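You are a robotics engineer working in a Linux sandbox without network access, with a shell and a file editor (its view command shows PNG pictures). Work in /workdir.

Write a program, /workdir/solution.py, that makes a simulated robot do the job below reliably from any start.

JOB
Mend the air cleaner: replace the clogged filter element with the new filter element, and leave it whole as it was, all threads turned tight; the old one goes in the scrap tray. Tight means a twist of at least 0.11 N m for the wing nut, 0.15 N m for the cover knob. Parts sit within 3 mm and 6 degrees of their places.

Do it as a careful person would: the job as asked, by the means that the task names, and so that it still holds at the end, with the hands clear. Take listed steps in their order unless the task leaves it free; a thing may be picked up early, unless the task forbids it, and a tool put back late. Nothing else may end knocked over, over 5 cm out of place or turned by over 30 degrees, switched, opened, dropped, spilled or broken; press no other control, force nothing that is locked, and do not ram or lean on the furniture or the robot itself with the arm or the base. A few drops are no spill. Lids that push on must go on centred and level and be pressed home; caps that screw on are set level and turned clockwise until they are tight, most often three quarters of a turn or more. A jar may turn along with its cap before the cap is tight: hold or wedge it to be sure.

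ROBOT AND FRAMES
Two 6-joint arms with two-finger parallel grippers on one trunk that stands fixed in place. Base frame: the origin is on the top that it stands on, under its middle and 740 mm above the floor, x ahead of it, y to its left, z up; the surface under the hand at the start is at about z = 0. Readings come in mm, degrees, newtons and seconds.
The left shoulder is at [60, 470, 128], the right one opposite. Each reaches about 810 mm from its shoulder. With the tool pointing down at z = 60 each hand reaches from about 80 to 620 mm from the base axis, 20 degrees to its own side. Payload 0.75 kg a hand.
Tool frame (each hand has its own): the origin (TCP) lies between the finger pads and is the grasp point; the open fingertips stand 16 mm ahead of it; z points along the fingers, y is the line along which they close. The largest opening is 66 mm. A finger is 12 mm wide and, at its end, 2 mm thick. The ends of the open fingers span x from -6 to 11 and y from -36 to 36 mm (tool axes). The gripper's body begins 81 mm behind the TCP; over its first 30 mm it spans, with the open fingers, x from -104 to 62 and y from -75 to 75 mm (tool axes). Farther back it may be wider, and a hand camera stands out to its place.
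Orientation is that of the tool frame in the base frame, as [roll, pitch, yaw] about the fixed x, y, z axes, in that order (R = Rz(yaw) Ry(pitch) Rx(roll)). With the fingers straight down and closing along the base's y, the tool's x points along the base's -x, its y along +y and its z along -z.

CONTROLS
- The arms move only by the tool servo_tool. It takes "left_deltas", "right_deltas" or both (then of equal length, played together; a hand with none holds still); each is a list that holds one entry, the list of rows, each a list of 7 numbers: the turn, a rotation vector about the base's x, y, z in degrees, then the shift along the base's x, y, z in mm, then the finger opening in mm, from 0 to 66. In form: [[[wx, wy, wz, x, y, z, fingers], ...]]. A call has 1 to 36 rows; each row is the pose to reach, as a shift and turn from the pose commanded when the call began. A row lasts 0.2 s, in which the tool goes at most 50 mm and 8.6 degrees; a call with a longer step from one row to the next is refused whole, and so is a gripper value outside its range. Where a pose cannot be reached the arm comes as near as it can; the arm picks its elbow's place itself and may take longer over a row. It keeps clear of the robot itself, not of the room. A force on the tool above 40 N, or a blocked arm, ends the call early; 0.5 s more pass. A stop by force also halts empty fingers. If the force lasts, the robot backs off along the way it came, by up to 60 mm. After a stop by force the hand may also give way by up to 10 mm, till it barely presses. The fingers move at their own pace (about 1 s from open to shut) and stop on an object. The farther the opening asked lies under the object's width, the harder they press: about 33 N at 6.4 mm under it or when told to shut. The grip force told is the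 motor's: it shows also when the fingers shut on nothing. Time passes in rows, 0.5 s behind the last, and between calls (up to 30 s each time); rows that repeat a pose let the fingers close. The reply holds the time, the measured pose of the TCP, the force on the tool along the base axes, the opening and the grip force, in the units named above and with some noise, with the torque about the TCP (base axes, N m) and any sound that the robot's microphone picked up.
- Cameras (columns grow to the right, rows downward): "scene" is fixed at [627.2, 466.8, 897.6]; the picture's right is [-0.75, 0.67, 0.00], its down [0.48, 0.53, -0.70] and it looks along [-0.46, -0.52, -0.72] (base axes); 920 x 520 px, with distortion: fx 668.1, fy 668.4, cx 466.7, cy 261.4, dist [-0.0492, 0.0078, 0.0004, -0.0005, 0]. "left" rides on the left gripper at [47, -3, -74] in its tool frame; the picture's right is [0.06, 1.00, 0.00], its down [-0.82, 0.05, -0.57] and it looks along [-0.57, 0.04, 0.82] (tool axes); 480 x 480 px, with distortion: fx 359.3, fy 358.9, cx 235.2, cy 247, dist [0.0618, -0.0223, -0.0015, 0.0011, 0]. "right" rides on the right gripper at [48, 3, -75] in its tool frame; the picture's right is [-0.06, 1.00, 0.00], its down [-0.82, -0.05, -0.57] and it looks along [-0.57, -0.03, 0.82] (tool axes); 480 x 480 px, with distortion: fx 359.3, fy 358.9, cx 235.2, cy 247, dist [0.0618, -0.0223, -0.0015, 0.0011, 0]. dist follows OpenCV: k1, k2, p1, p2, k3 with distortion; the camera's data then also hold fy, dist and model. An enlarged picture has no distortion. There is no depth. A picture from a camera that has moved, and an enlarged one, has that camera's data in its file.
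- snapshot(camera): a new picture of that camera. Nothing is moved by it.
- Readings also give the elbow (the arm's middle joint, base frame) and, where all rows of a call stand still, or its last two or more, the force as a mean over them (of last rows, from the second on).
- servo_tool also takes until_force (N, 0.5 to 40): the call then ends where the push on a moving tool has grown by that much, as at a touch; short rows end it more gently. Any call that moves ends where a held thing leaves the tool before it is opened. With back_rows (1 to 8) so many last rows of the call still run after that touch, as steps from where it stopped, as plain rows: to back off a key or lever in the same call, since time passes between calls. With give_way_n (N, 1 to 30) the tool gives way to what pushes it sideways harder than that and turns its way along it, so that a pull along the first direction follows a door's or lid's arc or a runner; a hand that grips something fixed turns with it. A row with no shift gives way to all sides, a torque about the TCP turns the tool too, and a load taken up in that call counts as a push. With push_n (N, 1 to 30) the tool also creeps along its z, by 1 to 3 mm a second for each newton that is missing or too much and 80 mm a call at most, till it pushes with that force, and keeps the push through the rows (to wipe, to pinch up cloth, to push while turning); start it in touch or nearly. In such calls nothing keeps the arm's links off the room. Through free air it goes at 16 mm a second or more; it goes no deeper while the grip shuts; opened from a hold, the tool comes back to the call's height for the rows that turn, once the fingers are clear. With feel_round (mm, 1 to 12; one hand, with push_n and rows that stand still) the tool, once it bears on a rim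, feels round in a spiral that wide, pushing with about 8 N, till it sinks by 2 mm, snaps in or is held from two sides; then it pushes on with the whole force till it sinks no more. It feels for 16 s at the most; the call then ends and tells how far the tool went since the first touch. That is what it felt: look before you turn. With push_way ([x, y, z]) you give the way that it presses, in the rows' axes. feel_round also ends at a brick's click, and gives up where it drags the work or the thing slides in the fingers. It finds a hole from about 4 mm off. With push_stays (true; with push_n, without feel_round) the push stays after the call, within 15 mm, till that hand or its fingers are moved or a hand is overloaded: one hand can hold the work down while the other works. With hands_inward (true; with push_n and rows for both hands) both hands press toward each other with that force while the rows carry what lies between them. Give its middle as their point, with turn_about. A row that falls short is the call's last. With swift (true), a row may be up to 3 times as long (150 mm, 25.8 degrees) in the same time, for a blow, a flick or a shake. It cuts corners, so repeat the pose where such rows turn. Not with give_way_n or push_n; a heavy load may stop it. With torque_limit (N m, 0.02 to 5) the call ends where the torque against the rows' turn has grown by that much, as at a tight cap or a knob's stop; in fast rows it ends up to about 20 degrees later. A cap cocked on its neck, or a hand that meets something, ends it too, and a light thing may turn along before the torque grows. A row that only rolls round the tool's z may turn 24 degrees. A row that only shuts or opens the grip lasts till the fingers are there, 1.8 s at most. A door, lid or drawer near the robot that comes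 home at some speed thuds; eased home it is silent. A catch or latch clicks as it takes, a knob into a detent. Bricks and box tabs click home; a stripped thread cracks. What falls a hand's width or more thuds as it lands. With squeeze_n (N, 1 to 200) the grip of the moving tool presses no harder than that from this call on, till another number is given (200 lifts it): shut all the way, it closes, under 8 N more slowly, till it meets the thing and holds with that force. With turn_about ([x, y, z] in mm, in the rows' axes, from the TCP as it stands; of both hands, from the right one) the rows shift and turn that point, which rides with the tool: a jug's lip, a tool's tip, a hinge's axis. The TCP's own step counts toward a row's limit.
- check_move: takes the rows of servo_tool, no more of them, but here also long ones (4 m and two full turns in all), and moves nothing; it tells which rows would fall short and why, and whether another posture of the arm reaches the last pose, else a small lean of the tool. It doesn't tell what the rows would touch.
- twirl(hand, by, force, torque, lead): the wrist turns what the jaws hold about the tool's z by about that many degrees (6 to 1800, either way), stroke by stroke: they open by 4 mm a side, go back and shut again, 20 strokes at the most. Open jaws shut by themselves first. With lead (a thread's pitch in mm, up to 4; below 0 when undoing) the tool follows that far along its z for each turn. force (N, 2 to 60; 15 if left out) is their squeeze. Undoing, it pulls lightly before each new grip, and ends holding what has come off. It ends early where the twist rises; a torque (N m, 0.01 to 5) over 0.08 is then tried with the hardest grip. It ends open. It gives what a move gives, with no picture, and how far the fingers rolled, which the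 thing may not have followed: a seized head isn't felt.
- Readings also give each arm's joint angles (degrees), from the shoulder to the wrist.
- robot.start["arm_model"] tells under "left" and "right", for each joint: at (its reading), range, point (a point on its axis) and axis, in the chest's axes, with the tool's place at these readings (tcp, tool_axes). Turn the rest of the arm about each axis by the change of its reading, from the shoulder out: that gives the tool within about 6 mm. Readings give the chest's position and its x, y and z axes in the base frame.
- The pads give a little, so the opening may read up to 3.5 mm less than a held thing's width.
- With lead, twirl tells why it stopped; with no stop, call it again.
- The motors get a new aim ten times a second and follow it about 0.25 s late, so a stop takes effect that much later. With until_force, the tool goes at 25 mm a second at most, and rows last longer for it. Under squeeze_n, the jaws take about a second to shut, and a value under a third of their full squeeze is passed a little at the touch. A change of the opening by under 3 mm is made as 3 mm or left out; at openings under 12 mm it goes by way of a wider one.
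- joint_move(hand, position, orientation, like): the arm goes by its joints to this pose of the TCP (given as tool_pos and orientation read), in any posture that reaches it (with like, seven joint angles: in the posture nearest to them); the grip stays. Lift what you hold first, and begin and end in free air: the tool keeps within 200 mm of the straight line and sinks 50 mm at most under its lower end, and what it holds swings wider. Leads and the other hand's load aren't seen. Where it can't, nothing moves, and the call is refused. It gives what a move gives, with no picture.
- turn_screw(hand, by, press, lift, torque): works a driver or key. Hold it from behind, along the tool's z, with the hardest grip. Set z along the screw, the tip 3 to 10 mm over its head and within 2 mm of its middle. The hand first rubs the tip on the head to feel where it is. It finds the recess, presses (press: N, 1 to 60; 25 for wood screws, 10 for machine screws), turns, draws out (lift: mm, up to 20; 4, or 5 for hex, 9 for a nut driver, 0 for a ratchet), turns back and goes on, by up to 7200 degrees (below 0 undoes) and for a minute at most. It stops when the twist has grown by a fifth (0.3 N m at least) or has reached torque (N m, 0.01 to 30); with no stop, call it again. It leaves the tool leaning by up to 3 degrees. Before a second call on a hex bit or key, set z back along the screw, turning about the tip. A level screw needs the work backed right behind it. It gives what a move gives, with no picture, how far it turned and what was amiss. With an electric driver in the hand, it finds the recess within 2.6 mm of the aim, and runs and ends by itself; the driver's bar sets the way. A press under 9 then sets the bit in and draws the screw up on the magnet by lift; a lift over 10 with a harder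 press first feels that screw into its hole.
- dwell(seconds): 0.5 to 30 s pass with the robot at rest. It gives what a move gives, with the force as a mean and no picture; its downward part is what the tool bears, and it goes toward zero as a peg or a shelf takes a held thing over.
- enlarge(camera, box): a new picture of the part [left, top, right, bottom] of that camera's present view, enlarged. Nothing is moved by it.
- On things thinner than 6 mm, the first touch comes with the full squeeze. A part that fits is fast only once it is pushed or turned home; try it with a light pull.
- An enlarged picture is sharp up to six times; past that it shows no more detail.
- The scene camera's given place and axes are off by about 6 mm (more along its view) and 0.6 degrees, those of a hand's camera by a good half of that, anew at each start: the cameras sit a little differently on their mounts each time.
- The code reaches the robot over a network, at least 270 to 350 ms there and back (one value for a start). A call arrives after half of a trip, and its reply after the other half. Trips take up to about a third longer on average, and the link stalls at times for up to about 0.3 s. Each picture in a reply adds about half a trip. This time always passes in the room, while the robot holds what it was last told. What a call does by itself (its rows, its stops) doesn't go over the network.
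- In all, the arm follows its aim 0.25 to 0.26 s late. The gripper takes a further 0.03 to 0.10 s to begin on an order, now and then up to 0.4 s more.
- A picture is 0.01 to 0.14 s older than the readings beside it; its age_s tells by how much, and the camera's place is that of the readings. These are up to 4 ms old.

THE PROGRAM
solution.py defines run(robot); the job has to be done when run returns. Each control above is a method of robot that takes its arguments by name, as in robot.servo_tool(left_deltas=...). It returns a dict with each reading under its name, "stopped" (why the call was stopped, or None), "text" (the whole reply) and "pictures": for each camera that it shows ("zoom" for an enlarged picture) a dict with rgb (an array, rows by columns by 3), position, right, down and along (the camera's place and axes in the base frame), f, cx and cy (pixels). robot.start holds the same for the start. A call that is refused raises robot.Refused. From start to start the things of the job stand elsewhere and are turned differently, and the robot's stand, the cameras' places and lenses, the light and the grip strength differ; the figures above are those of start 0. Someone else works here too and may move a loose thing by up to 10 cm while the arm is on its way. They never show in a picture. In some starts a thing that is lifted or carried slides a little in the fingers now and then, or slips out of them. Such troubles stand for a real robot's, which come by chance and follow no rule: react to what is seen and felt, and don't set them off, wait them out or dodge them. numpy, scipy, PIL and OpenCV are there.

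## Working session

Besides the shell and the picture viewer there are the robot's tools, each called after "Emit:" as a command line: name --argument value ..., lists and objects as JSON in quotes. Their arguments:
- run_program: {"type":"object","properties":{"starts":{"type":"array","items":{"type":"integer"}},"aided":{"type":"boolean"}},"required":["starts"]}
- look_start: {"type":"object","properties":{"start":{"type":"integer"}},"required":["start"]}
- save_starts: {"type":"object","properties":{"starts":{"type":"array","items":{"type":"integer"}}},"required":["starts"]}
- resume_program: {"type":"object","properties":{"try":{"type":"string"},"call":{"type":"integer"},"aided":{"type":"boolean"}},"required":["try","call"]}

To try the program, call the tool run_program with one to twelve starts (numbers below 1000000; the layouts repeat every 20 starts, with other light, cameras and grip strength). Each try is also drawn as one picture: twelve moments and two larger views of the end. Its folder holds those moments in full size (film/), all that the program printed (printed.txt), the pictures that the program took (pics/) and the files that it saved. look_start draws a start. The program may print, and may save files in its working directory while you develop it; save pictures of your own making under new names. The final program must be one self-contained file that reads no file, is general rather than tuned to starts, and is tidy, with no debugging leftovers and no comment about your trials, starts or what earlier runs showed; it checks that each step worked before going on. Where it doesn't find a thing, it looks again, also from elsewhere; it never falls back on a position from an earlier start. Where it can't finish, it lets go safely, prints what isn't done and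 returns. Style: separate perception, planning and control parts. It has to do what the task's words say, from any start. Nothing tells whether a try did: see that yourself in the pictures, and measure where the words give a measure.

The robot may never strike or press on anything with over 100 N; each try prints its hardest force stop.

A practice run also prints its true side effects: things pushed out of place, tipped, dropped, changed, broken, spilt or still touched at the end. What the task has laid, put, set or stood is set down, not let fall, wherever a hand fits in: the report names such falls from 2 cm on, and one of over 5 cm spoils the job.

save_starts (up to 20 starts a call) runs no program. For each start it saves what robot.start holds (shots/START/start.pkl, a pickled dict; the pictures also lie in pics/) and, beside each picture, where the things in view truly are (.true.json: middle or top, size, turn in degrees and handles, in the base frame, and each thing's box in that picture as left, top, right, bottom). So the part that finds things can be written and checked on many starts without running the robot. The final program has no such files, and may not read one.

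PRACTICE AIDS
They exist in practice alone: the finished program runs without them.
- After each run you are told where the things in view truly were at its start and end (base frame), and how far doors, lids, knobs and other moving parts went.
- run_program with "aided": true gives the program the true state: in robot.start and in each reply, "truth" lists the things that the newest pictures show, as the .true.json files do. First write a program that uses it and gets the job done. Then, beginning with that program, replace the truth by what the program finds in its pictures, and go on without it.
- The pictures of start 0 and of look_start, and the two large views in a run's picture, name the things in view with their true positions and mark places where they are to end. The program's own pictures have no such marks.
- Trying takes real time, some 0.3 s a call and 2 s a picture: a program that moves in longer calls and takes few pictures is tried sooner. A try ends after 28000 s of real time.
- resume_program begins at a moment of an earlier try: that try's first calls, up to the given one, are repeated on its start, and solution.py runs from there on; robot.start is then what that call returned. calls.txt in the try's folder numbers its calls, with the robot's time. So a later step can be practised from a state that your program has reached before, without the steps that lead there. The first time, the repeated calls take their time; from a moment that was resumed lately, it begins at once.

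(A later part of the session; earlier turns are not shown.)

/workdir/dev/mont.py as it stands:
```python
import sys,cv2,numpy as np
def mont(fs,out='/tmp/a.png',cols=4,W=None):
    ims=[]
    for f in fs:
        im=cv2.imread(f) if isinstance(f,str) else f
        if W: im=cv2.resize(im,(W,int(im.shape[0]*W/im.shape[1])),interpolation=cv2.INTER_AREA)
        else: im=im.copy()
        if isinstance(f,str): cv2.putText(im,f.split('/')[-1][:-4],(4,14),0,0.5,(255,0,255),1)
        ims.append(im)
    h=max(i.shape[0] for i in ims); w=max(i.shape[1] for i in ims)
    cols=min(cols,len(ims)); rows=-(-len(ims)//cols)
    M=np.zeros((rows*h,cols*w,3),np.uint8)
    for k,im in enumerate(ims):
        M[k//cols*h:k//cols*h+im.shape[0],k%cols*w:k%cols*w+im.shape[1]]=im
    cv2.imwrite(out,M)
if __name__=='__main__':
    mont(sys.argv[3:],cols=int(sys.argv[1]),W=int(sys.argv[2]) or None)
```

Emit:
run_program --starts '[1100,1102,1103,1104,1105,1106,1107,1109,1111,1114,1117,1118]'

```text
start 1100: the program ran to its end; ended at 1711 s after 1198 calls; force stops 0; side effects: none; picture: runs/057_start1100/film.png
truly, at the start (base frame, mm): new filter element middle [122.0, -273.0, 23.0], turned 36.0 degrees; air cleaner cover middle [170.0, -70.0, 68.0], turned 90.0 degrees; cover knob middle [170.0, -70.0, 121.0], turned 90.0 degrees; scrap top [50.0, 200.0, 4.0], turned 90.0 degrees
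truly, at the end (base frame, mm): air cleaner cover middle [170.0, -71.0, 68.0], turned 89.0 degrees; cover knob middle [170.0, -70.0, 121.0], turned -110.0 degrees; clogged filter element middle [49.0, 199.0, 27.0], turned 90.0 degrees; scrap top [50.0, 200.0, 4.0], turned 90.0 degrees; scrap tray middle [50.0, 200.0, 15.0], turned 90.0 degrees

start 1102: the program ran to its end; ended at 1888 s after 1279 calls; force stops 0; side effects: none; picture: runs/057_start1102/film.png
truly, at the start (base frame, mm): new filter element middle [55.0, -270.0, 23.0], turned -132.0 degrees; air cleaner cover middle [120.0, -120.0, 68.0], turned 90.0 degrees; cover knob middle [120.0, -120.0, 121.0], turned 90.0 degrees; scrap top [0.0, 150.0, 4.0], turned 90.0 degrees
truly, at the end (base frame, mm): air cleaner cover middle [120.0, -120.0, 68.0], turned 90.0 degrees; cover knob middle [120.0, -120.0, 121.0], turned -103.0 degrees; clogged filter element middle [0.0, 151.0, 27.0], turned 91.0 degrees; scrap top [0.0, 150.0, 4.0], turned 90.0 degrees; scrap tray middle [0.0, 150.0, 15.0], turned 90.0 degrees

start 1103: the program ran to its end; ended at 1741 s after 1212 calls; force stops 0; side effects: none; picture: runs/057_start1103/film.png
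truly, at the start (base frame, mm): new filter element middle [213.0, 212.0, 23.0], turned -123.0 degrees; air cleaner cover middle [180.0, 20.0, 68.0], turned -90.0 degrees; cover knob middle [180.0, 20.0, 121.0], turned -90.0 degrees; scrap top [300.0, -250.0, 4.0], turned -90.0 degrees; scrap tray middle [300.0, -250.0, 15.0], turned -90.0 degrees; leaflet middle [503.0, 149.0, 133.0], turned -108.0 degrees
truly, at the end (base frame, mm): air cleaner cover middle [180.0, 19.0, 68.0], turned -90.0 degrees; cover knob middle [180.0, 20.0, 121.0], turned -83.0 degrees; clogged filter element middle [300.0, -250.0, 27.0], turned -90.0 degrees; scrap top [300.0, -250.0, 4.0], turned -90.0 degrees; scrap tray middle [300.0, -250.0, 15.0], turned -90.0 degrees; leaflet middle [503.0, 149.0, 133.0], turned -108.0 degrees

start 1104: the program ran to its end; ended at 1885 s after 1308 calls; force stops 0; side effects: none; picture: runs/057_start1104/film.png
truly, at the start (base frame, mm): new filter element middle [121.0, 232.0, 23.0], turned 23.0 degrees; air cleaner cover middle [180.0, 20.0, 68.0], turned -90.0 degrees; cover knob middle [180.0, 20.0, 121.0], turned -90.0 degrees; scrap top [300.0, -250.0, 4.0], turned -90.0 degrees; scrap tray middle [300.0, -250.0, 15.0], turned -90.0 degrees; leaflet middle [571.0, -17.0, 133.0], turned -96.0 degrees
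truly, at the end (base frame, mm): air cleaner cover middle [179.0, 20.0, 68.0], turned -90.0 degrees; cover knob middle [180.0, 20.0, 121.0], turned -89.0 degrees; clogged filter element middle [300.0, -249.0, 27.0], turned -90.0 degrees; scrap top [300.0, -250.0, 4.0], turned -90.0 degrees; scrap tray middle [300.0, -250.0, 15.0], turned -90.0 degrees

start 1105: the program ran to its end; ended at 1884 s after 1335 calls; force stops 0; side effects: none; picture: runs/057_start1105/film.png
truly, at the start (base frame, mm): new filter element middle [307.0, -102.0, 23.0], turned -172.0 degrees; air cleaner cover middle [170.0, -20.0, 68.0], turned 90.0 degrees; cover knob middle [170.0, -20.0, 121.0], turned 90.0 degrees; scrap tray middle [50.0, 250.0, 15.0], turned 90.0 degrees
truly, at the end (base frame, mm): air cleaner cover middle [170.0, -19.0, 68.0], turned 90.0 degrees; cover knob middle [170.0, -20.0, 121.0], turned -111.0 degrees; clogged filter element middle [49.0, 247.0, 27.0], turned 89.0 degrees; scrap top [50.0, 250.0, 4.0], turned 90.0 degrees; scrap tray middle [50.0, 250.0, 15.0], turned 90.0 degrees

start 1106: the program ran to its end; ended at 1962 s after 1404 calls; force stops 0; side effects: none; picture: runs/057_start1106/film.png
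truly, at the start (base frame, mm): new filter element middle [338.0, 220.0, 23.0], turned 36.0 degrees; air cleaner cover middle [230.0, 70.0, 68.0], turned -90.0 degrees; cover knob middle [230.0, 70.0, 121.0], turned -90.0 degrees; scrap top [350.0, -200.0, 4.0], turned -90.0 degrees; leaflet middle [522.0, 189.0, 133.0], turned -90.0 degrees; scrap tray middle [350.0, -200.0, 15.0], turned -90.0 degrees
truly, at the end (base frame, mm): air cleaner cover middle [230.0, 69.0, 68.0], turned -90.0 degrees; cover knob middle [230.0, 70.0, 121.0], turned -92.0 degrees; clogged filter element middle [350.0, -198.0, 27.0], turned -90.0 degrees; scrap top [350.0, -200.0, 4.0], turned -90.0 degrees; scrap tray middle [350.0, -200.0, 15.0], turned -90.0 degrees; leaflet middle [522.0, 189.0, 133.0], turned -90.0 degrees

start 1107: the program ran to its end; ended at 1870 s after 1334 calls; force stops 0; side effects: none; picture: runs/057_start1107/film.png
truly, at the start (base frame, mm): new filter element middle [370.0, 182.0, 23.0], turned -126.0 degrees; air cleaner cover middle [230.0, 70.0, 68.0], turned -90.0 degrees; cover knob middle [230.0, 70.0, 121.0], turned -90.0 degrees; scrap top [350.0, -200.0, 4.0], turned -90.0 degrees; scrap tray middle [350.0, -200.0, 15.0], turned -90.0 degrees; leaflet middle [627.0, 147.0, 133.0], turned -88.0 degrees
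truly, at the end (base frame, mm): air cleaner cover middle [230.0, 69.0, 68.0], turned -90.0 degrees; cover knob middle [230.0, 70.0, 121.0], turned -94.0 degrees; clogged filter element middle [350.0, -200.0, 27.0], turned -89.0 degrees; scrap top [350.0, -200.0, 4.0], turned -90.0 degrees; scrap tray middle [350.0, -200.0, 15.0], turned -90.0 degrees

start 1109: the program ran to its end; ended at 2015 s after 1373 calls; force stops 0; side effects: none; picture: runs/057_start1109/film.png
truly, at the start (base frame, mm): new filter element middle [299.0, 342.0, 23.0], turned -97.0 degrees; air cleaner cover middle [180.0, 20.0, 68.0], turned -90.0 degrees; cover knob middle [180.0, 20.0, 121.0], turned -90.0 degrees; scrap top [300.0, -250.0, 4.0], turned -90.0 degrees; leaflet middle [544.0, -98.0, 133.0], turned -81.0 degrees; scrap tray middle [300.0, -250.0, 15.0], turned -90.0 degrees
truly, at the end (base frame, mm): air cleaner cover middle [180.0, 21.0, 68.0], turned -90.0 degrees; cover knob middle [180.0, 20.0, 121.0], turned -86.0 degrees; clogged filter element middle [299.0, -250.0, 27.0], turned -90.0 degrees; scrap top [300.0, -250.0, 4.0], turned -90.0 degrees; scrap tray middle [300.0, -250.0, 15.0], turned -90.0 degrees

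start 1111: the program ran to its end; ended at 1780 s after 1218 calls; force stops 0; side effects: none; picture: runs/057_start1111/film.png
truly, at the start (base frame, mm): new filter element middle [64.0, -262.0, 23.0], turned 171.0 degrees; air cleaner cover middle [220.0, -20.0, 68.0], turned 90.0 degrees; cover knob middle [220.0, -20.0, 121.0], turned 90.0 degrees; scrap top [100.0, 250.0, 4.0], turned 90.0 degrees; scrap tray middle [100.0, 250.0, 15.0], turned 90.0 degrees
truly, at the end (base frame, mm): air cleaner cover middle [220.0, -21.0, 68.0], turned 90.0 degrees; cover knob middle [220.0, -20.0, 121.0], turned -113.0 degrees; clogged filter element middle [99.0, 249.0, 27.0], turned 89.0 degrees; scrap top [100.0, 250.0, 4.0], turned 90.0 degrees; scrap tray middle [100.0, 250.0, 15.0], turned 90.0 degrees

start 1114: the program ran to its end; ended at 1766 s after 1245 calls; force stops 0; side effects: none; picture: runs/057_start1114/film.png
truly, at the start (base frame, mm): new filter element middle [61.0, -198.0, 23.0], turned 92.0 degrees; air cleaner cover middle [170.0, -120.0, 68.0], turned 90.0 degrees; cover knob middle [170.0, -120.0, 121.0], turned 90.0 degrees; scrap top [50.0, 150.0, 4.0], turned 90.0 degrees
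truly, at the end (base frame, mm): air cleaner cover middle [170.0, -119.0, 68.0], turned 90.0 degrees; cover knob middle [170.0, -120.0, 121.0], turned -112.0 degrees; clogged filter element middle [49.0, 153.0, 27.0], turned 90.0 degrees; scrap top [50.0, 150.0, 4.0], turned 90.0 degrees; scrap tray middle [50.0, 150.0, 15.0], turned 90.0 degrees

start 1117: the program ran to its end; ended at 1751 s after 1200 calls; force stops 0; side effects: none; picture: runs/057_start1117/film.png
truly, at the start (base frame, mm): new filter element middle [321.0, 250.0, 23.0], turned -83.0 degrees; air cleaner cover middle [130.0, 70.0, 68.0], turned -90.0 degrees; cover knob middle [130.0, 70.0, 121.0], turned -90.0 degrees; scrap top [250.0, -200.0, 4.0], turned -90.0 degrees; leaflet middle [509.0, 27.0, 133.0], turned -94.0 degrees; scrap tray middle [250.0, -200.0, 15.0], turned -90.0 degrees
truly, at the end (base frame, mm): air cleaner cover middle [130.0, 69.0, 68.0], turned -90.0 degrees; cover knob middle [130.0, 70.0, 121.0], turned -95.0 degrees; clogged filter element middle [250.0, -200.0, 27.0], turned -90.0 degrees; scrap top [250.0, -200.0, 4.0], turned -90.0 degrees; scrap tray middle [250.0, -200.0, 15.0], turned -90.0 degrees

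start 1118: the program ran to its end; ended at 1931 s after 1384 calls; force stops 0; side effects: none; picture: runs/057_start1118/film.png
truly, at the start (base frame, mm): new filter element middle [328.0, 159.0, 23.0], turned 93.0 degrees; air cleaner cover middle [180.0, 120.0, 68.0], turned -90.0 degrees; cover knob middle [180.0, 120.0, 121.0], turned -90.0 degrees; scrap top [300.0, -150.0, 4.0], turned -90.0 degrees; leaflet middle [551.0, 183.0, 133.0], turned -90.0 degrees; scrap tray middle [300.0, -150.0, 15.0], turned -90.0 degrees
truly, at the end (base frame, mm): air cleaner cover middle [181.0, 120.0, 68.0], turned -90.0 degrees; cover knob middle [180.0, 120.0, 121.0], turned -91.0 degrees; clogged filter element middle [300.0, -147.0, 27.0], turned -90.0 degrees; scrap top [300.0, -150.0, 4.0], turned -90.0 degrees; scrap tray middle [300.0, -150.0, 15.0], turned -90.0 degrees; leaflet middle [551.0, 183.0, 133.0], turned -90.0 degrees
```

```bash
cd /workdir; cmp solution.py old/final_057.py && echo same
wc -c runs/057_*/printed.txt | tail -13; ls runs/057_start1100 runs/057_start1100/film; head -c 1500 runs/057_start1100/calls.txt; echo; tail -n 5 runs/057_start1100/calls.txt | cut -c1-300; cat dev/t_end.py
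```

```text
same
0 runs/057_start1100/printed.txt
0 runs/057_start1102/printed.txt
0 runs/057_start1103/printed.txt
0 runs/057_start1104/printed.txt
0 runs/057_start1105/printed.txt
0 runs/057_start1106/printed.txt
0 runs/057_start1107/printed.txt
0 runs/057_start1109/printed.txt
0 runs/057_start1111/printed.txt
0 runs/057_start1114/printed.txt
0 runs/057_start1117/printed.txt
0 runs/057_start1118/printed.txt
0 total
runs/057_start1100:
calls.txt
film
film.png
pics
printed.txt
solution.py

runs/057_start1100/film:
00_0s.png
01_44s.png
02_94s.png
03_152s.png
04_239s.png
05_378s.png
06_616s.png
07_760s.png
08_937s.png
09_1152s.png
10_1420s.png
11_1711s.png
1 2.1 s servo_tool
2 3.1 s joint_move
3 5.5 s servo_tool
4 6.5 s joint_move
5 6.9 s snapshot
6 11.0 s servo_tool
7 12.4 s dwell
8 12.7 s snapshot
9 15.2 s servo_tool
10 16.5 s dwell
11 16.9 s snapshot
12 19.7 s servo_tool
13 21.0 s dwell
14 21.3 s snapshot
15 24.9 s servo_tool
16 26.2 s dwell
17 26.7 s snapshot
18 29.4 s servo_tool
19 30.7 s dwell
20 31.1 s snapshot
21 34.0 s servo_tool
22 35.3 s dwell
23 35.6 s snapshot
24 38.5 s servo_tool
25 39.8 s dwell
26 40.2 s snapshot
27 42.8 s servo_tool
28 44.1 s dwell
29 44.4 s snapshot
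30 47.1 s servo_tool
31 49.5 s servo_tool
32 50.9 s dwell
33 51.2 s snapshot
34 53.7 s servo_tool
35 55.1 s dwell
36 55.4 s snapshot
37 58.2 s servo_tool
38 59.5 s dwell
39 59.8 s snapshot
40 62.1 s servo_tool
41 63.4 s dwell
42 63.7 s snapshot
43 66.4 s servo_tool
44 67.7 s dwell
45 68.0 s snapshot
46 71.2 s servo_tool
47 72.5 s dwell
48 72.8 s snapshot
49 75.7 s servo_tool
50 77.0 s dwell
51 77.3 s snapshot
52 79.8 s servo_tool
53 81.1 s dwell
54 81.4 s snapshot
55 88.0 s servo_tool
56 89.3 s dwell
57 89.7 s snapshot
58 92.2 s servo_tool
59 93.6 s dwell
60 93.9 s snapshot
61 96.2 s servo_tool
62 97.5 s dwell
63 97.9 s snapshot
64 101.0 s servo_tool
65 102.3 s dwell
66 102.7 s snapshot
67 105.2 s servo_tool
68 106.5 s dwell
69 106.8 s snapshot
70 114.7 s servo_tool
71 115.8 s servo_tool
72 116.8 s servo_tool
73 118.0 s servo_tool
74 119.0 s servo_tool
75 120.1 s servo_tool
76 121.2 s servo_tool
77 122.3 s servo_tool
78 123.5 s servo_tool
79 126.8 s
1194 1704.9 s servo_tool
1195 1706.2 s dwell
1196 1706.6 s snapshot
1197 1709.6 s servo_tool
1198 1710.7 s servo_tool
import sys,glob,re,numpy as np
for d in sorted(glob.glob('/workdir/runs/%s_*'%sys.argv[1])):
    step=None; T={}; E={}
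    for l in open(d+'/dev.txt'):
        if l.startswith('=== STEP'): step=' '.join(l.split(' call')[0].split()[2:])
        m=re.search(r'wind<wind_up.*Tz ([-\d.]+)',l)
        if m: T[step]=max(T.get(step,0),float(m[1]))
        m=re.match(r'END (.*?) \[(.*?)\] yaw (\S+) tilt (\S+)',l)
        if m: E[m[1]]=(np.array(m[2].split(),float),float(m[3]),m[4])
    print(d[-8:],' '.join('%s %.2f'%(k[8:],v) for k,v in T.items()),'|',' '.join('%s r%.1f z%.0f t%s'%(k.split()[0] if 'cover' not in k else k[-5:],np.hypot(*v[0][:2]),v[0][2],v[2]) for k,v in E.items()))
```

View /workdir/runs/057_start1106/film.png

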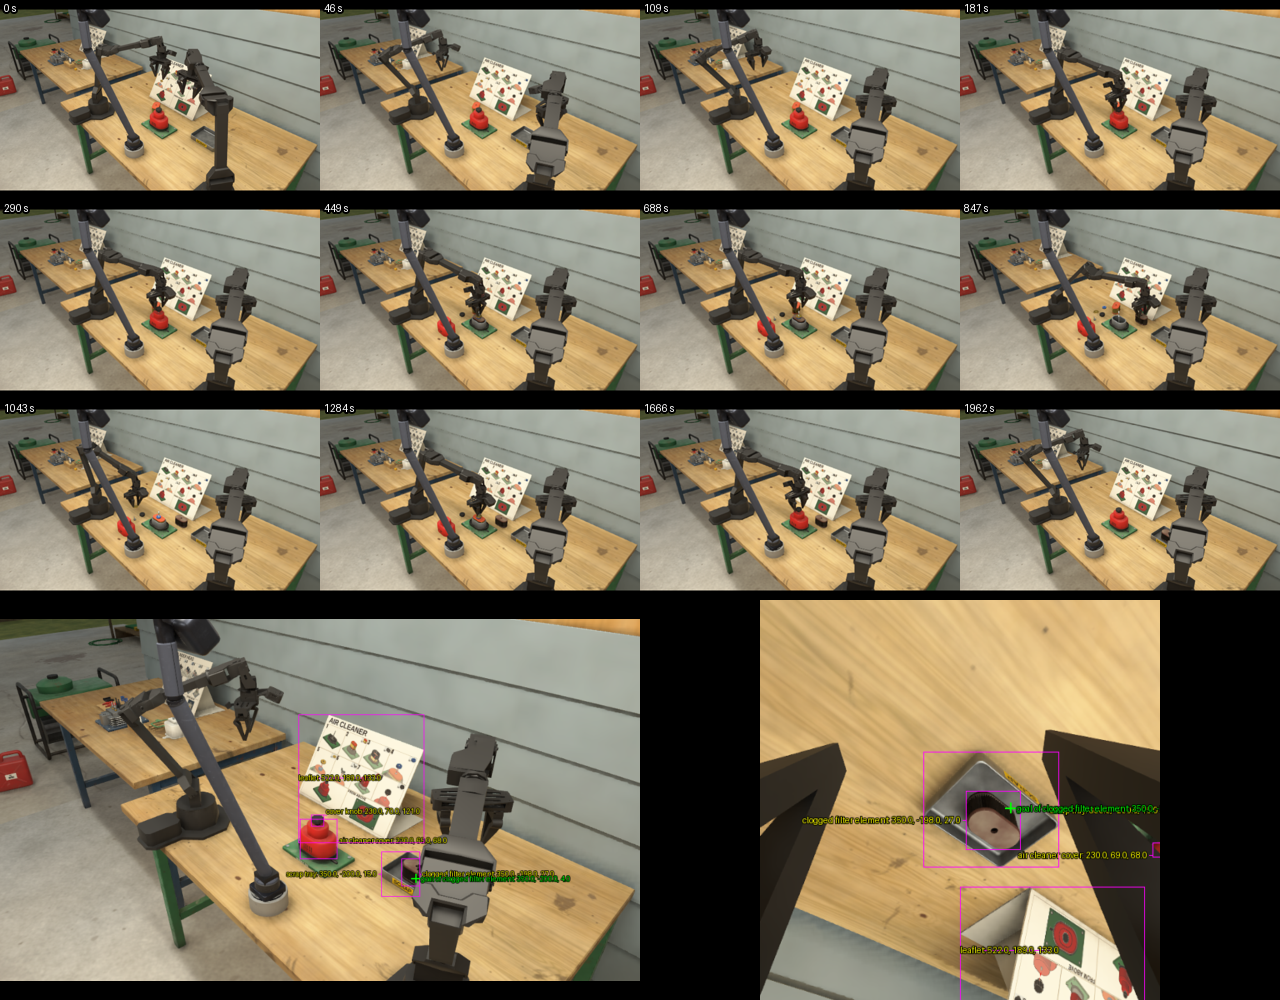

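```bash
cd /workdir; cmp solution.py old/final_057.py && echo same; wc -l solution.py; ls runs | grep '^057'; for d in runs/057_*; do echo $d $(wc -l < $d/calls.txt) $(ls $d/pics/*.png | wc -l); done; ls runs/057_start1106; head -30 runs/057_start1106/calls.txt
```

```text
same
1797 solution.py
057_start1100
057_start1102
057_start1103
057_start1104
057_start1105
057_start1106
057_start1107
057_start1109
057_start1111
057_start1114
057_start1117
057_start1118
runs/057_start1100 1198 121
runs/057_start1102 1279 124
runs/057_start1103 1212 129
runs/057_start1104 1308 137
runs/057_start1105 1335 152
runs/057_start1106 1404 163
runs/057_start1107 1334 139
runs/057_start1109 1373 143
runs/057_start1111 1218 123
runs/057_start1114 1245 125
runs/057_start1117 1200 126
runs/057_start1118 1384 146
calls.txt
film
film.png
pics
printed.txt
solution.py
1 2.5 s servo_tool
2 3.6 s joint_move
3 6.4 s servo_tool
4 7.5 s joint_move
5 7.8 s snapshot
6 11.3 s servo_tool
7 12.7 s dwell
8 13.0 s snapshot
9 15.2 s servo_tool
10 16.6 s dwell
11 16.9 s snapshot
12 19.2 s servo_tool
13 20.5 s dwell
14 20.9 s snapshot
15 23.5 s servo_tool
16 26.7 s servo_tool
17 28.0 s dwell
18 28.4 s snapshot
19 30.9 s servo_tool
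20 32.2 s dwell
21 32.5 s snapshot
22 35.3 s servo_tool
23 36.6 s dwell
24 36.9 s snapshot
25 40.5 s servo_tool
26 41.8 s dwell
27 42.1 s snapshot
28 44.8 s servo_tool
29 46.1 s dwell
30 46.5 s snapshot
```

```bash
cd /workdir; cat dev/dv.py | head -80; ls src dev; cat dev/build.sh
```

```text
"""dev helpers on top of src"""
import sys,glob,json,pickle,os
sys.path.insert(0,'/workdir/dev')
for f in sorted(glob.glob('/workdir/src/[a-y]_*.py')): exec(compile(open(f).read(),f,'exec'),globals())
np.set_printoptions(precision=2, suppress=True, linewidth=200)
from mont import mont
def pic(f):
    d=json.load(open(f[:-4]+'.json')); d['rgb']=cv2.imread(f)[:,:,::-1].copy(); return d
def overlay(view,pieces,S=2,reach=3,box=None):
    im=cv2.resize(np.clip(view.rgb,0,255).astype(np.uint8)[:,:,::-1].copy(),None,fx=S,fy=S,interpolation=cv2.INTER_CUBIC)
    e=visible_edges(view,pieces)
    if len(e.piece):
        o=edge_offsets(view,pieces,e,reach)
        for p,n,d in zip(e.pixel,e.normal,o):
            q=lambda x: tuple(np.round(((x+.5)*S-.5)*8).astype(int))
            if np.isfinite(d): cv2.line(im,q(p),q(p+n*d*4),(0,255,255),1,cv2.LINE_AA,3)
            cv2.circle(im,q(p),8,(255,0,255) if np.isfinite(d) else (255,255,0),-1,cv2.LINE_AA,3)
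    if box is not None: im=im[box[1]*S:box[3]*S,box[0]*S:box[2]*S]
    return im
def crop(view,pieces,size=300,pad=12):
    q=view.pixels(corners_of(pieces)); c=(q.max(0)+q.min(0))/2; r=int(min(240,(q.max(0)-q.min(0)).max()/2+pad)); S=3 if r<100 else 2 if r<170 else 1
    return cv2.resize(cv2.getRectSubPix(overlay(view,pieces,S=S),(2*S*r,2*S*r),tuple(c*S)),(size,size),interpolation=cv2.INTER_AREA)
def view_of(e):
    v=View(e['pic'],e['gains']); v.camera=e['camera']; hand=e['hand'] if 'hand' in e else e['tool']@PADS
    v.hide(placed(fingers(e['width'])+finger_roots(e['width']),hand)); return v
def bundle(items,make,p0,sp,spv,rounds=(6,3,2,2),verbose=True):
    """items: list of (view,ctx,hidden); make(p,ctx,v)->pieces. Shared p, per-view v."""
    p0=np.array(p0,float); p=p0.copy(); sp=np.array(sp,float); spv=np.array(spv,float); V=[np.zeros(len(spv)) for _ in items]; n=len(p)
    for reach in rounds:
        H=np.diag(sp**-2.); g=-(p-p0)/sp**2; st=[]
        for k,(view,ctx) in enumerate(items):
            f=fit_outlines(view,lambda v:make(p,ctx,v),spv,(8,6,4,reach) if reach==rounds[0] else (reach,),V[k]); V[k]=f.values; st.append(f)
            if f.count<20: continue
            P=make(p,ctx,V[k]); e=visible_edges(view,P); o=edge_offsets(view,P,e,reach); s=np.isfinite(o)
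            first=np.cumsum([0]+[len(x.points) for x in P])[e.piece]
            def out(x):
                c=view.pixels(np.vstack([q.points for q in make(x[:n],ctx,x[n:])])); sh=e.share[:,None]
                return np.sum((c[first+e.start]*(1-sh)+c[first+e.end]*sh-e.pixel)*e.normal,1)[s]
            x=np.r_[p,V[k]]; J=np.array([out(x+.02*d)/.02 for d in np.eye(len(x))]).T; w=1/(1+(o[s]/(reach/3))**2)**2
            A=J.T*w@J; b=J.T*w@o[s]; A[n:,n:]+=np.diag(spv**-2.); b[n:]-=V[k]/spv**2
            Ai=np.linalg.inv(A[n:,n:]); H+=A[:n,:n]-A[:n,n:]@Ai@A[n:,:n]; g+=b[:n]-A[:n,n:]@Ai@b[n:]
        p=p+np.linalg.solve(H,g)
        if verbose: print('p',p,'err %.3f sup %.2f'%(np.median([f.error for f in st]),np.median([f.support for f in st])))
    if verbose: print('sd',np.sqrt(np.diag(np.linalg.inv(H))))
    return p,V,st
def toolpose(r,side): return pose(r[side+'_tool_pos'],Rotation.from_euler('xyz',r[side+'_orientation'],degrees=True).as_matrix())
def load(run):
    d=glob.glob('/workdir/runs/%s*'%run)[0]; L=pickle.load(open(d+'/log.pkl','rb')); R=pickle.load(open(d+'/replies.pkl','rb'))
    for e in L:
        e['pic']=R[e['n']]['pictures'][e['side']]
        if isinstance(e['pic']['rgb'],bytes): e['pic']['rgb']=cv2.imdecode(np.frombuffer(e['pic']['rgb'],np.uint8),1)
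        pass; e['T']={t['name']:t for t in e['truth'] or []}
    return L
def sheet(ims,cols,w=None,labels=None,out='/tmp/a.png'):
    if w: ims=[cv2.resize(i,(w,int(i.shape[0]*w/i.shape[1])),interpolation=cv2.INTER_AREA if w<i.shape[1] else cv2.INTER_CUBIC) for i in ims]
    h=max(i.shape[0] for i in ims); w=max(i.shape[1] for i in ims); S=np.zeros((h*((len(ims)+cols-1)//cols),w*cols,3),np.uint8)
    for k,i in enumerate(ims):
        y,x=k//cols*h,k%cols*w; S[y:y+i.shape[0],x:x+i.shape[1]]=i
        if labels: cv2.putText(S,str(labels[k]),(x+3,y+13),0,.42,(255,255,255),1,cv2.LINE_AA)
    if os.path.exists(out): os.remove(out)
    cv2.imwrite(out,S)
def bgr(e): return np.ascontiguousarray(e['pic']['rgb'][:,:,::-1])
def ortho(e,P,z,rx,ry,S=6,plane=None):
    """picture rectified on the level z of pose P, with 10 mm grid ticks"""
    v=View(e['pic'],e['gains']); xs=np.arange(-rx,rx,1/S); ys=np.arange(ry,-ry,-1/S); X,Y=np.meshgrid(xs,ys)
    pts=np.c_[X.ravel(),Y.ravel(),np.full(X.size,z)] if plane is None else np.c_[X.ravel(),np.zeros(X.size),Y.ravel()+z]
    px=v.pixels(carried(inverse(e['camera'])@P,pts)).reshape(*X.shape,2).astype(np.float32)
    im=np.clip(cv2.remap(v.rgb,px,None,cv2.INTER_CUBIC),0,255).astype(np.uint8)[:,:,::-1].copy()
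    for x in range(-int(rx)//5*5,int(rx)+1,5):
        for y in range(-int(ry)//5*5,int(ry)+1,5): cv2.circle(im,(int((x+rx)*S),int((ry-y)*S)),2 if x%10==0 and y%10==0 else 1,(255,0,255) if x and y else (0,255,255),-1)
    return im
dev:
build.sh
dv.py
e.py
e1.py
e2.py
fl.sh
geo.py
hook.py
kin.py
lg.sh
lib0.py
m_crowd.py
m_drop.py
m_job.py
m_near.py
m_slip.py
m_slip2.py
m_slip3.py
m_slipc.py
m_survey.py
mont.py
plate0.py
replay.py
s4.py
show.sh
slip.py
slip2.py
sub.py
t_band.py
t_clean.py
t_col.py
t_col2.py
t_col3.py
t_conv.py
t_creep.py
t_creep2.py
t_creep3.py
t_ease.py
t_el.py
t_end.py
t_err.py
t_err2.py
t_est.py
t_fall.py
t_fall2.py
t_fall3.py
t_false.py
t_find.py
t_fing.py
t_fing2.py
t_first.py
t_fric.py
t_gl.py
t_grip.py
t_ins.py
t_lk.py
t_map.py
t_marg.py
t_moved.py
t_nut.py
t_nut2.py
t_nut3.py
t_nut4.py
t_nut5.py
t_nut6.py
t_plot.py
t_rec.py
t_reg.py
t_res.py
t_room.py
t_room3.py
t_sag.py
t_see.py
t_shape.py
t_sl.py
t_sl2.py
t_sl3.py
t_slide.py
t_st.py
t_steps.py
t_sur.py
t_tip.py
t_tray.py
tr.sh
x1.py
x10.py
x11.py
x2.py
x3.py
x4.py
x5.py
x6.py
x7.py
x8.py
x9.py

src:
a_head.py
b_shapes.py
c_vision.py
d_plan.py
e_chain.py
f_arm.py
g_job.py
z_run.py
cd /workdir; cat src/[a-y]_*.py "$@" > solution.py
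```

```bash
cd /workdir; cat src/g_job.py | sed -n 1,420p
```

```text
# ======================================================================
# The job
# ======================================================================

CLEAR_HEIGHT = 140.0
NOT_HOME = 3.0  # a part that sits higher than this over its seat has not gone on


class Workplace:
    """Takes the two arms about the bench and keeps track of what lies where."""

    def __init__(self, robot):
        self.robot = robot
        self.arms = [Arm(robot, side) for side in ("left", "right")]
        self.bench = Bench()
        self.busy = None  # the arm that is out over the bench
        self.setbacks = 0  # in the present step; after each, a round part is taken from another side
        self.arm = self.cleaner = self.axis = self.heading = None

    # ---- Moving about ----

    def other(self, arm):
        return self.arms[arm is self.arms[0]]

    @staticmethod
    def station(arm, ahead, inward, swing):
        side = np.sign(arm.shoulder[1])
        return downward(arm.shoulder + [ahead, -side * inward, 170], -side * swing)

    def withdraw(self, arm):
        """Take a hand to its own side of the bench."""
        self.fly(arm, self.station(arm, 160, 90, 45))
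        self.busy = None

    def fly(self, arm, hand, opening=None):
        """Go to a pose by way of a height at which the hand and its load clear everything."""
        if self.busy is self.other(arm):
            self.withdraw(self.busy)
        self.busy, start = arm, arm.hand
        height = CLEAR_HEIGHT + (arm.part.hold if arm.part else 25)
        route = []
        if norm((hand - start)[:2, 3]) > 15 or abs(arm.twist(hand) - arm.twist(start)) > 15:
            route = [arm.within_reach(nudged(end, [0, 0, height - end[2, 3]]))
                     for end in (start, hand) if end[2, 3] < height - 2]
        arm.travel(*route, hand, opening=None if arm.part else opening)
        arm.anchor()

    def approach(self, arm, hand, height, opening=None):
        self.fly(arm, nudged(hand, [0, 0, height + 21]), opening)
        arm.hover(hand, height)

    # ---- Looking about ----

    def view_from(self, arm, hand):
        self.fly(arm, arm.within_reach(hand), 66)
        view = arm.look()
        if arm.part:
            view.hide(placed(arm.part.shape, arm.load), 20)
        return view

    def view_of(self, arm, where, swing=0):
        """A view from above of a place on the bench."""
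        heading = arm.bearing(where[:3, 3]) + swing
        return self.view_from(arm, downward(np.r_[where[:2, 3], 220] - 65 * along(heading), heading))

    def lookouts(self, arm):
        """Views of an arm's half of the bench."""
        for station in ((110, 80, 120), (130, 80, 85), (280, 90, 90), (250, 300, 90), (90, 270, 90)):
            yield self.view_from(arm, self.station(arm, *station))

    def first_views(self):
        yield View(self.robot.snapshot(camera="scene")["pictures"]["scene"])
        for arm in self.arms:
            yield from self.lookouts(arm)

    def views_around(self, arm, where):
        for swing in (0, 70, -70):
            yield self.view_of(arm, where, swing)

    def search_views(self, arm, near):
        yield from self.views_around(arm, near)
        for each in (arm, self.other(arm)):
            yield from self.lookouts(each)

    def survey(self):
        """Find the things, choose the arm that works on the cleaner and learn the errors of both arms."""
        for arm in self.arms:
            self.withdraw(arm)
        cleaner = spare = None
        for view in self.first_views():
            cleaner = find(view, CLEANER, spread=LOOSELY) if cleaner is None else cleaner
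            spare = find(view, NEW_ELEMENT, spread=LOOSELY) if spare is None else spare
            if cleaner is not None and spare is not None:
                break
        else:
            raise Trouble("the air cleaner or the new filter element is nowhere to be seen")
        self.axis = cleaner[:3, 3] * [1, 1, 0]
        self.cleaner = upright(self.axis, yaw_of(cleaner))
        self.arm = max(self.arms, key=lambda arm: min(arm.reach_left(self.axis), arm.reach_left(spare[:3, 3])))
        self.heading = self.arm.facing(self.axis, yaw_of(cleaner))
        self.bench.put(CLEANER, self.cleaner)
        self.bench.put(OPEN_CLEANER, self.cleaner)
        self.bench.put(NEW_ELEMENT, spare)
        for arm in (self.other(self.arm), self.arm):
            self.calibrate(arm)
            for view in self.lookouts(arm):
                self.bench.add_view(view)
                for thing in (NEW_ELEMENT, TRAY):
                    self.bench.put(thing, find(view, thing, self.bench.places.get(thing)))
        self.bench.places[POST] = pose(self.arm.errors[6:9])
        if TRAY not in self.bench.places and self.take_stock(self.other(self.arm), self.cleaner, [TRAY]):
            raise Trouble("the scrap tray is nowhere to be seen")

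    def calibrate(self, arm):
        """Look at the cleaner from several sides and fit the arm's errors to how it shows."""
        ahead, side = arm.facing(self.axis, self.heading), np.sign(arm.shoulder[1])
        posts = [(0, 110, 215), (25, 180, 185), (-25, 170, 185)]
        if arm is self.arm:
            posts += [(-45, 45, 190), (0, 20, 172), (70, 25, 185), (120, 40, 185), (155, 20, 172)]
        sightings = []
        for swing, back, z in posts:
            heading = ahead + side * swing
            view = self.view_from(arm, downward(self.axis - back * along(heading) + [0, 0, z], heading))
            radius = 15 if len(sightings) > 1 else 70
            seen = locate(view, CLEANER.shape, self.cleaner, radius, 0 if sightings else 30, LOOSELY)
            if convincing(seen):
                sightings.append((arm.angles, self.cleaner @ inverse(seen.pose) @ arm.hand))
                arm.fit_errors(sightings)
                view.camera = arm.hand @ arm.mount
                self.bench.add_view(view)
        if len(sightings) < 0.6 * len(posts):
            raise Trouble(f"the {arm.side} hand's camera does not make out the air cleaner")

    def loose_things(self):
        return [thing for thing in (TRAY, *PARTS) if thing in self.bench.places]

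    def take_stock(self, arm, near, things):
        """Look around a place, then over the whole bench, till these things are found. Returns those that are not."""
        for view in self.search_views(arm, near):
            found = {thing: find(view, thing, self.bench.places.get(thing, near)) for thing in things}
            for thing, where in found.items():
                self.bench.put(thing, where)
            self.bench.add_view(view)
            things = [thing for thing in things if found[thing] is None]
            if not things:
                break
        return things

    def checked(self, arm, plan):
        """Plan a place on the bench and look at it; plan anew if something has been moved there."""
        for _ in range(3):
            where = plan()
            view = self.view_of(arm, where)
            if not self.bench.surprises(view, where[:3, 3]).any():
                return where
            for thing in self.loose_things():
                last = self.bench.places[thing]
                seen = find(view, thing, last)
                if seen is not None and 5 < norm((seen - last)[:2, 3]) < 130:
                    self.bench.put(thing, seen)
            self.bench.block(self.bench.surprises(view, where[:3, 3]))
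        return plan()

    def see_on_bench(self, view, thing):
        """The pose of a thing, which is sought where it was last seen and else anywhere in the view."""
        last = self.bench.places[thing]
        seen = locate(view, thing.shape, last, 12, thing.period)
        as_expected = seen.contrast > 0.65 and seen.support > 0.4 and norm((seen.pose - last)[:3, 3]) < 3
        where = seen.pose if as_expected or convincing(seen) else find(view, thing, last)
        if where is None:
            raise Trouble(f"the {thing.name} is not where it was")
        self.bench.put(thing, where)
        return where

    def see_held(self, arm):
        """Measure how the held part lies in the fingers. Tells whether that is anything like it should."""
        part, view = arm.part, arm.look()
        if norm(arm.load[:2, 3] - self.axis[:2]) < 10:
            view.hide(self.stud_over(part, arm.load[2, 3]))
        for rocking in (3, 0.3):  # a slight lean shows too poorly to be believed
            seen = locate(view, part.shape, arm.load, 6, 0 if part.bulky else min(part.period, 72),
                          (3, 1, 2, 0.3, rocking, 1 if part.bulky else 6))
            if norm(gap(arm.load, seen.pose)[3:5]) > (1.8 if part is NEW_ELEMENT else 4):
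                break
        if convincing(seen):
            arm.held = inverse(arm.hand) @ seen.pose
        return convincing(seen)

    def stud_over(self, part, z):
        """What sticks out of a part that sits at that height."""
        return placed(stud(z + (8 if part is NUT else part.height)), self.cleaner)

    # ---- Picking up and putting down ----

    def grip_at(self, arm, part, where):
        heading = arm.facing(self.axis, self.heading) + (part.period < 180) * (0, 45, -45)[self.setbacks % 3]
        obstacles = self.bench.obstacles(part, RESERVED, CLEANER if COVER in self.bench.places else None)
        return plan_grip(obstacles, arm, part, where, heading, [0] if arm.part else [0, -22, 22])

    def pick(self, arm, part):
        """Take a part from where it lies."""
        for _ in range(5):
            aim = self.grip_at(arm, part, self.bench.places[part])
            grip = inverse(footing(part, self.bench.places[part])) @ aim
            self.approach(arm, backed_off(aim, part, 40), 0, bench_opening(part))
            hand = footing(part, self.see_on_bench(arm.look(), part)) @ grip
            if norm(gap(aim, hand)[:3]) < 8 and abs(gap(aim, hand)[5]) < 10:
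                break
        else:
            raise Trouble(f"the hand does not get over the {part.name}")
        if part.bulky and tilt_of(hand) > 12:
            arm.go_straight(backed_off(hand, part, 15))
            arm.shift(hand)
        elif arm.glide(backed_off(hand, part, 6), longest=9) > 0:
            raise Trouble(f"the fingers ran into something at the {part.name}")
        else:
            arm.settle(nudged(hand, [0, 0, -2 if part is WASHER else 0]), 6 if part in SCRAP else 3)
        where = self.see_on_bench(arm.look(), part)
        ahead, aside, below = (inverse(arm.hand) @ footing(part, where) @ grip)[:3, 3]
        if abs(ahead) > (10 if part in SCRAP else 4) or abs(aside) > 4 or below > 4:
            raise Trouble(f"the fingers are not around the {part.name}")
        arm.grasp(part, where)
        del self.bench.places[part]
        arm.rise(40)

    def set_down(self, arm, where):
        """Stand the held part at a place and let go of it."""
        part = arm.part
        heading = heading_of(self.grip_at(arm, part, where))
        self.approach(arm, plan_release(arm, where, heading), 20)
        lies_well = self.see_held(arm)
        hand = plan_release(arm, where, heading)
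        if lies_well and arm.glide(nudged(hand, [0, 0, 7])) > 7:
            raise Trouble(f"something is in the way of the {part.name}")
        arm.glide(nudged(hand, [0, 0, -8]), longest=3, force=3.5)
        self.bench.put(part, upright([*arm.load[:2, 3], where[2, 3]], yaw_of(arm.load)))
        arm.release(bench_opening(part))
        arm.rise(40)
        self.see_on_bench(arm.look(), part)

    def taker_of(self, part):
        """The arm that takes a part from the bench to where it is to end."""
        if part in SCRAP:
            return max(self.arms, key=lambda arm: arm.reach_left(self.bench.places[TRAY][:3, 3]))
        return self.arm

    def room_for(self, arm, part):
        """A place near the cleaner where an arm can put a part down for the arm that is to take it."""
        obstacles = self.bench.obstacles(RESERVED if part in SCRAP else None)
        if self.taker_of(part) is arm:
            return plan_place(obstacles, [arm], part, self.heading, self.axis - 60 * along(self.heading))
        return plan_place(obstacles, self.arms, part, self.heading, self.axis * [1, 0, 0])

    def park(self, arm):
        plan = partial(self.room_for, arm, arm.part)
        self.set_down(arm, plan() if arm.part.bulky else self.checked(arm, plan))


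class Job(Workplace):
    """The work on the cleaner's stud, and the order of the steps."""

    def __init__(self, robot):
        super().__init__(robot)
        self.raised = dict.fromkeys(PARTS, 0.0)  # how far above its seat a part sits while it is on the stud
        self.homes = {}  # where each part showed on the stud, seen from the hand that was about to take it
        self.dodge = np.zeros(2)  # how far the new element is aimed away from where it has caught on the sleeve
        self.to_do = ([("take off", self.remove, part) for part in (KNOB, COVER, NUT, WASHER, SEAL, OLD_ELEMENT)]
                      + [("fit", self.install, part) for part in (NEW_ELEMENT, SEAL, WASHER, NUT, COVER, KNOB)]
                      + [("scrap", self.scrap, OLD_ELEMENT)])

    # ---- Seeing parts on the stud ----

    def height_of(self, part):
        return part.seat + max(0.0, self.raised[part])

    def sight_on_stud(self, view, part, z):
        """The pose of a part that is taken to sit on the stud at that height, and how far off that it shows."""
        seen = locate(view, part.shape, nudged(self.cleaner, [0, 0, z]), 4, 0 if part.bulky else part.period,
                      (1.5, 1.5, 1.5, 0.5, 0.5, 4))
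        return seen.pose, norm(seen.pose[:3, 3] - self.axis - [0, 0, z]) if convincing(seen) else np.inf

    def see_on_stud(self, part):
        view = self.arm.look()
        view.hide(self.stud_over(part, self.height_of(part)))
        where, miss = self.sight_on_stud(view, part, self.height_of(part))
        if miss > 5:
            raise Trouble(f"the {part.name} is not in its place")
        return where

    def seek_on_stud(self, part):
        """Tells whether a part is on the stud at any height, and notes that height."""
        expected = self.height_of(part)
        for swing in (0, 40):
            heading = self.heading + swing * np.sign(self.arm.shoulder[1])
            z = max(STUD_TIP + 12, expected + part.hold + 35)
            view = self.view_from(self.arm, downward(self.axis + [0, 0, z], heading))
            view.hide(self.stud_over(part, expected))
            miss, z = self.sight_on_stud(view, part, expected)[1], expected
            if miss > 3:
                others = np.arange(part.seat, STUD_TIP - part.bore + 3, 6)
                miss, z = min([(miss - 1, z)] + [(self.sight_on_stud(view, part, z)[1], z) for z in others])
            if miss < 4:
                self.raised[part] = z - part.seat
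                return True
        return False

    def see_sleeve(self):
        for back, z in ((15, 125), (35, 145), (50, 170)):
            view = self.view_from(self.arm, downward(self.axis - back * along(self.heading) + [0, 0, z], self.heading))
            view.hide(placed(stud(OLD_ELEMENT.seat), self.cleaner))
            seen = locate(view, SLEEVE.shape, nudged(self.cleaner, [0, 0, OLD_ELEMENT.seat]), 16, 30,
                          (3, 3, 0.5, 0.3, 0.3, 5))
            if convincing(seen):
                return seen.pose
        raise Trouble("the foam sleeve is not in its place")

    def centre_sleeve(self):
        """Slide the loose sleeve to the middle if it is off. Returns the place for the element that goes into it."""
        arm, z = self.arm, SLEEVE_TOP + 5
        middle = np.mean([self.homes.get(part, self.cleaner)[:2, 3] for part in (WASHER, SEAL, OLD_ELEMENT)], axis=0)
        for allowed in (1.2, 1.2, 1.4, 1.6, 2.0, 2.5):
            sleeve = self.see_sleeve()
            offset, skew = sleeve[:2, 3] - middle, wrapped(yaw_of(sleeve) - self.heading, 180)
            if norm(offset) < allowed and abs(skew) < 2.5:
                return upright([*(middle + 0.8 * offset + self.dodge), 0], yaw_of(sleeve))
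            hand = downward([*sleeve[:2, 3], z], self.heading + skew)
            self.approach(arm, hand, 20, 66)
            if arm.glide(hand, longest=5) > 3:
                raise Trouble("the fingers ran into something at the foam sleeve")
            arm.trim(hand)
            arm.grip(53)
            arm.shift(downward([*middle, z], self.heading))
            arm.grip(66)
            arm.rise(40)
        raise Trouble("the foam sleeve does not stay in the middle")

    # ---- Off the stud and onto it ----

    def over_stud(self, part, heading):
        return downward(self.axis + [0, 0, self.height_of(part) + part.hold], heading)

    def grasp_on_stud(self, part):
        """Take hold of a part that lies loose on the stud."""
        arm, hand = self.arm, self.over_stud(part, self.heading)
        self.approach(arm, hand, 28, part.opening)
        hand[:2, 3] = (hand[:2, 3] + self.see_on_stud(part)[:2, 3]) / 2
        arm.glide(nudged(hand, [0, 0, 7]))
        if arm.glide(hand, longest=3.5) > 3:
            raise Trouble(f"the fingers ran into something at the {part.name}")
        arm.relax()
        where = self.see_on_stud(part)
        self.homes.setdefault(part, where)
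        arm.grasp(part, upright([*where[:2, 3], self.height_of(part)], yaw_of(where)))

    def lift_off(self, arm):
        """Draw the held part up off the stud, if it is on it. Tells whether it is free."""
        if norm(arm.load[:2, 3] - self.axis[:2]) > 15 or arm.load[2, 3] > STUD_TIP + 6:
            return True
        top = nudged(arm.hand, [0, 0, STUD_TIP + 9 - arm.load[2, 3]])
        for count in range(7):
            aim = nudged(top, spiral(count))
            if count:
                arm.glide(nudged(aim, [0, 0, arm.hand[2, 3] - top[2, 3] - 4]), longest=2.5, force=3)
            if arm.glide(aim, longest=8, force=10) < 3:
                return True
        return False

    def slide_on(self, part, heading, home):
        """Lower the held part over the stud, feeling round in a spiral wherever it catches."""
        arm, level, count = self.arm, STUD_TIP - part.bore, 0
        self.raised[part] = THREAD_LENGTH if part in TIGHT else 0.0
        rest = self.height_of(part)
        enough = rest + NOT_HOME * (2 if part is NUT else 1)
        arm.nose = part.hold if part is NEW_ELEMENT else 0.0

        def hand(z):
            return arm.pose_for(upright(np.r_[home[:2, 3], z] + spiral(count), yaw_of(home)), heading)

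        for _ in range(24):
            error, reached = gap(arm.hand, hand(level)), np.inf
            if norm(error[:2]) < 4 and norm(error[3:]) < 2.2:
                arm.glide(hand(level + 4), longest=4.5)
                arm.trim(hand(level + 4))
                arm.glide(hand(rest - 5), longest=3.5, force=4)
                reached = arm.load[2, 3]
                if reached > enough:
                    level, count = reached, (count + 1) % 9 if reached > level - 4 else 0
                    arm.glide(hand(level + 7.5), longest=9, force=10)
            elif part is NEW_ELEMENT and level < SLEEVE_TOP + 5:
                self.dodge += np.clip(8 * arm.load[:2, 2], -0.7, 0.7)  # it swings toward the end that has caught
                raise Trouble(f"the {part.name} catches on the foam sleeve")
            else:
                level = STUD_TIP - part.bore
                self.lift_off(arm)
                self.approach(arm, hand(level), 13)
            if not self.see_held(arm):
                raise Trouble(f"the {part.name} lies askew in the fingers")
            if max(reached, arm.load[2, 3] - NOT_HOME) <= enough:
                return
        raise Trouble(f"the {part.name} does not go on")

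    # ---- Threads ----

    def sweep(self):
        """The least and greatest heading of a screwing stroke. They keep the wrist off its stops and the post."""
        bearing = self.arm.bearing(self.axis)
        middle = bearing - np.clip(bearing, -65, 65)
        return middle - 90, middle + 90

    def sweep_heading(self):
        return self.arm.bearing(self.axis) + self.arm.twist(self.arm.hand)

    def grasp_to_turn(self, part, way):
        """Take a fresh hold of the knob or the nut, to turn it anticlockwise (way 1) or clockwise (-1)."""
        arm, start = self.arm, self.sweep()[way < 0]
        hand = self.over_stud(part, start)
        if norm((hand - arm.hand)[:3, 3]) > 15 or arm.opening != part.opening:
            self.approach(arm, hand, 14, part.opening)
```

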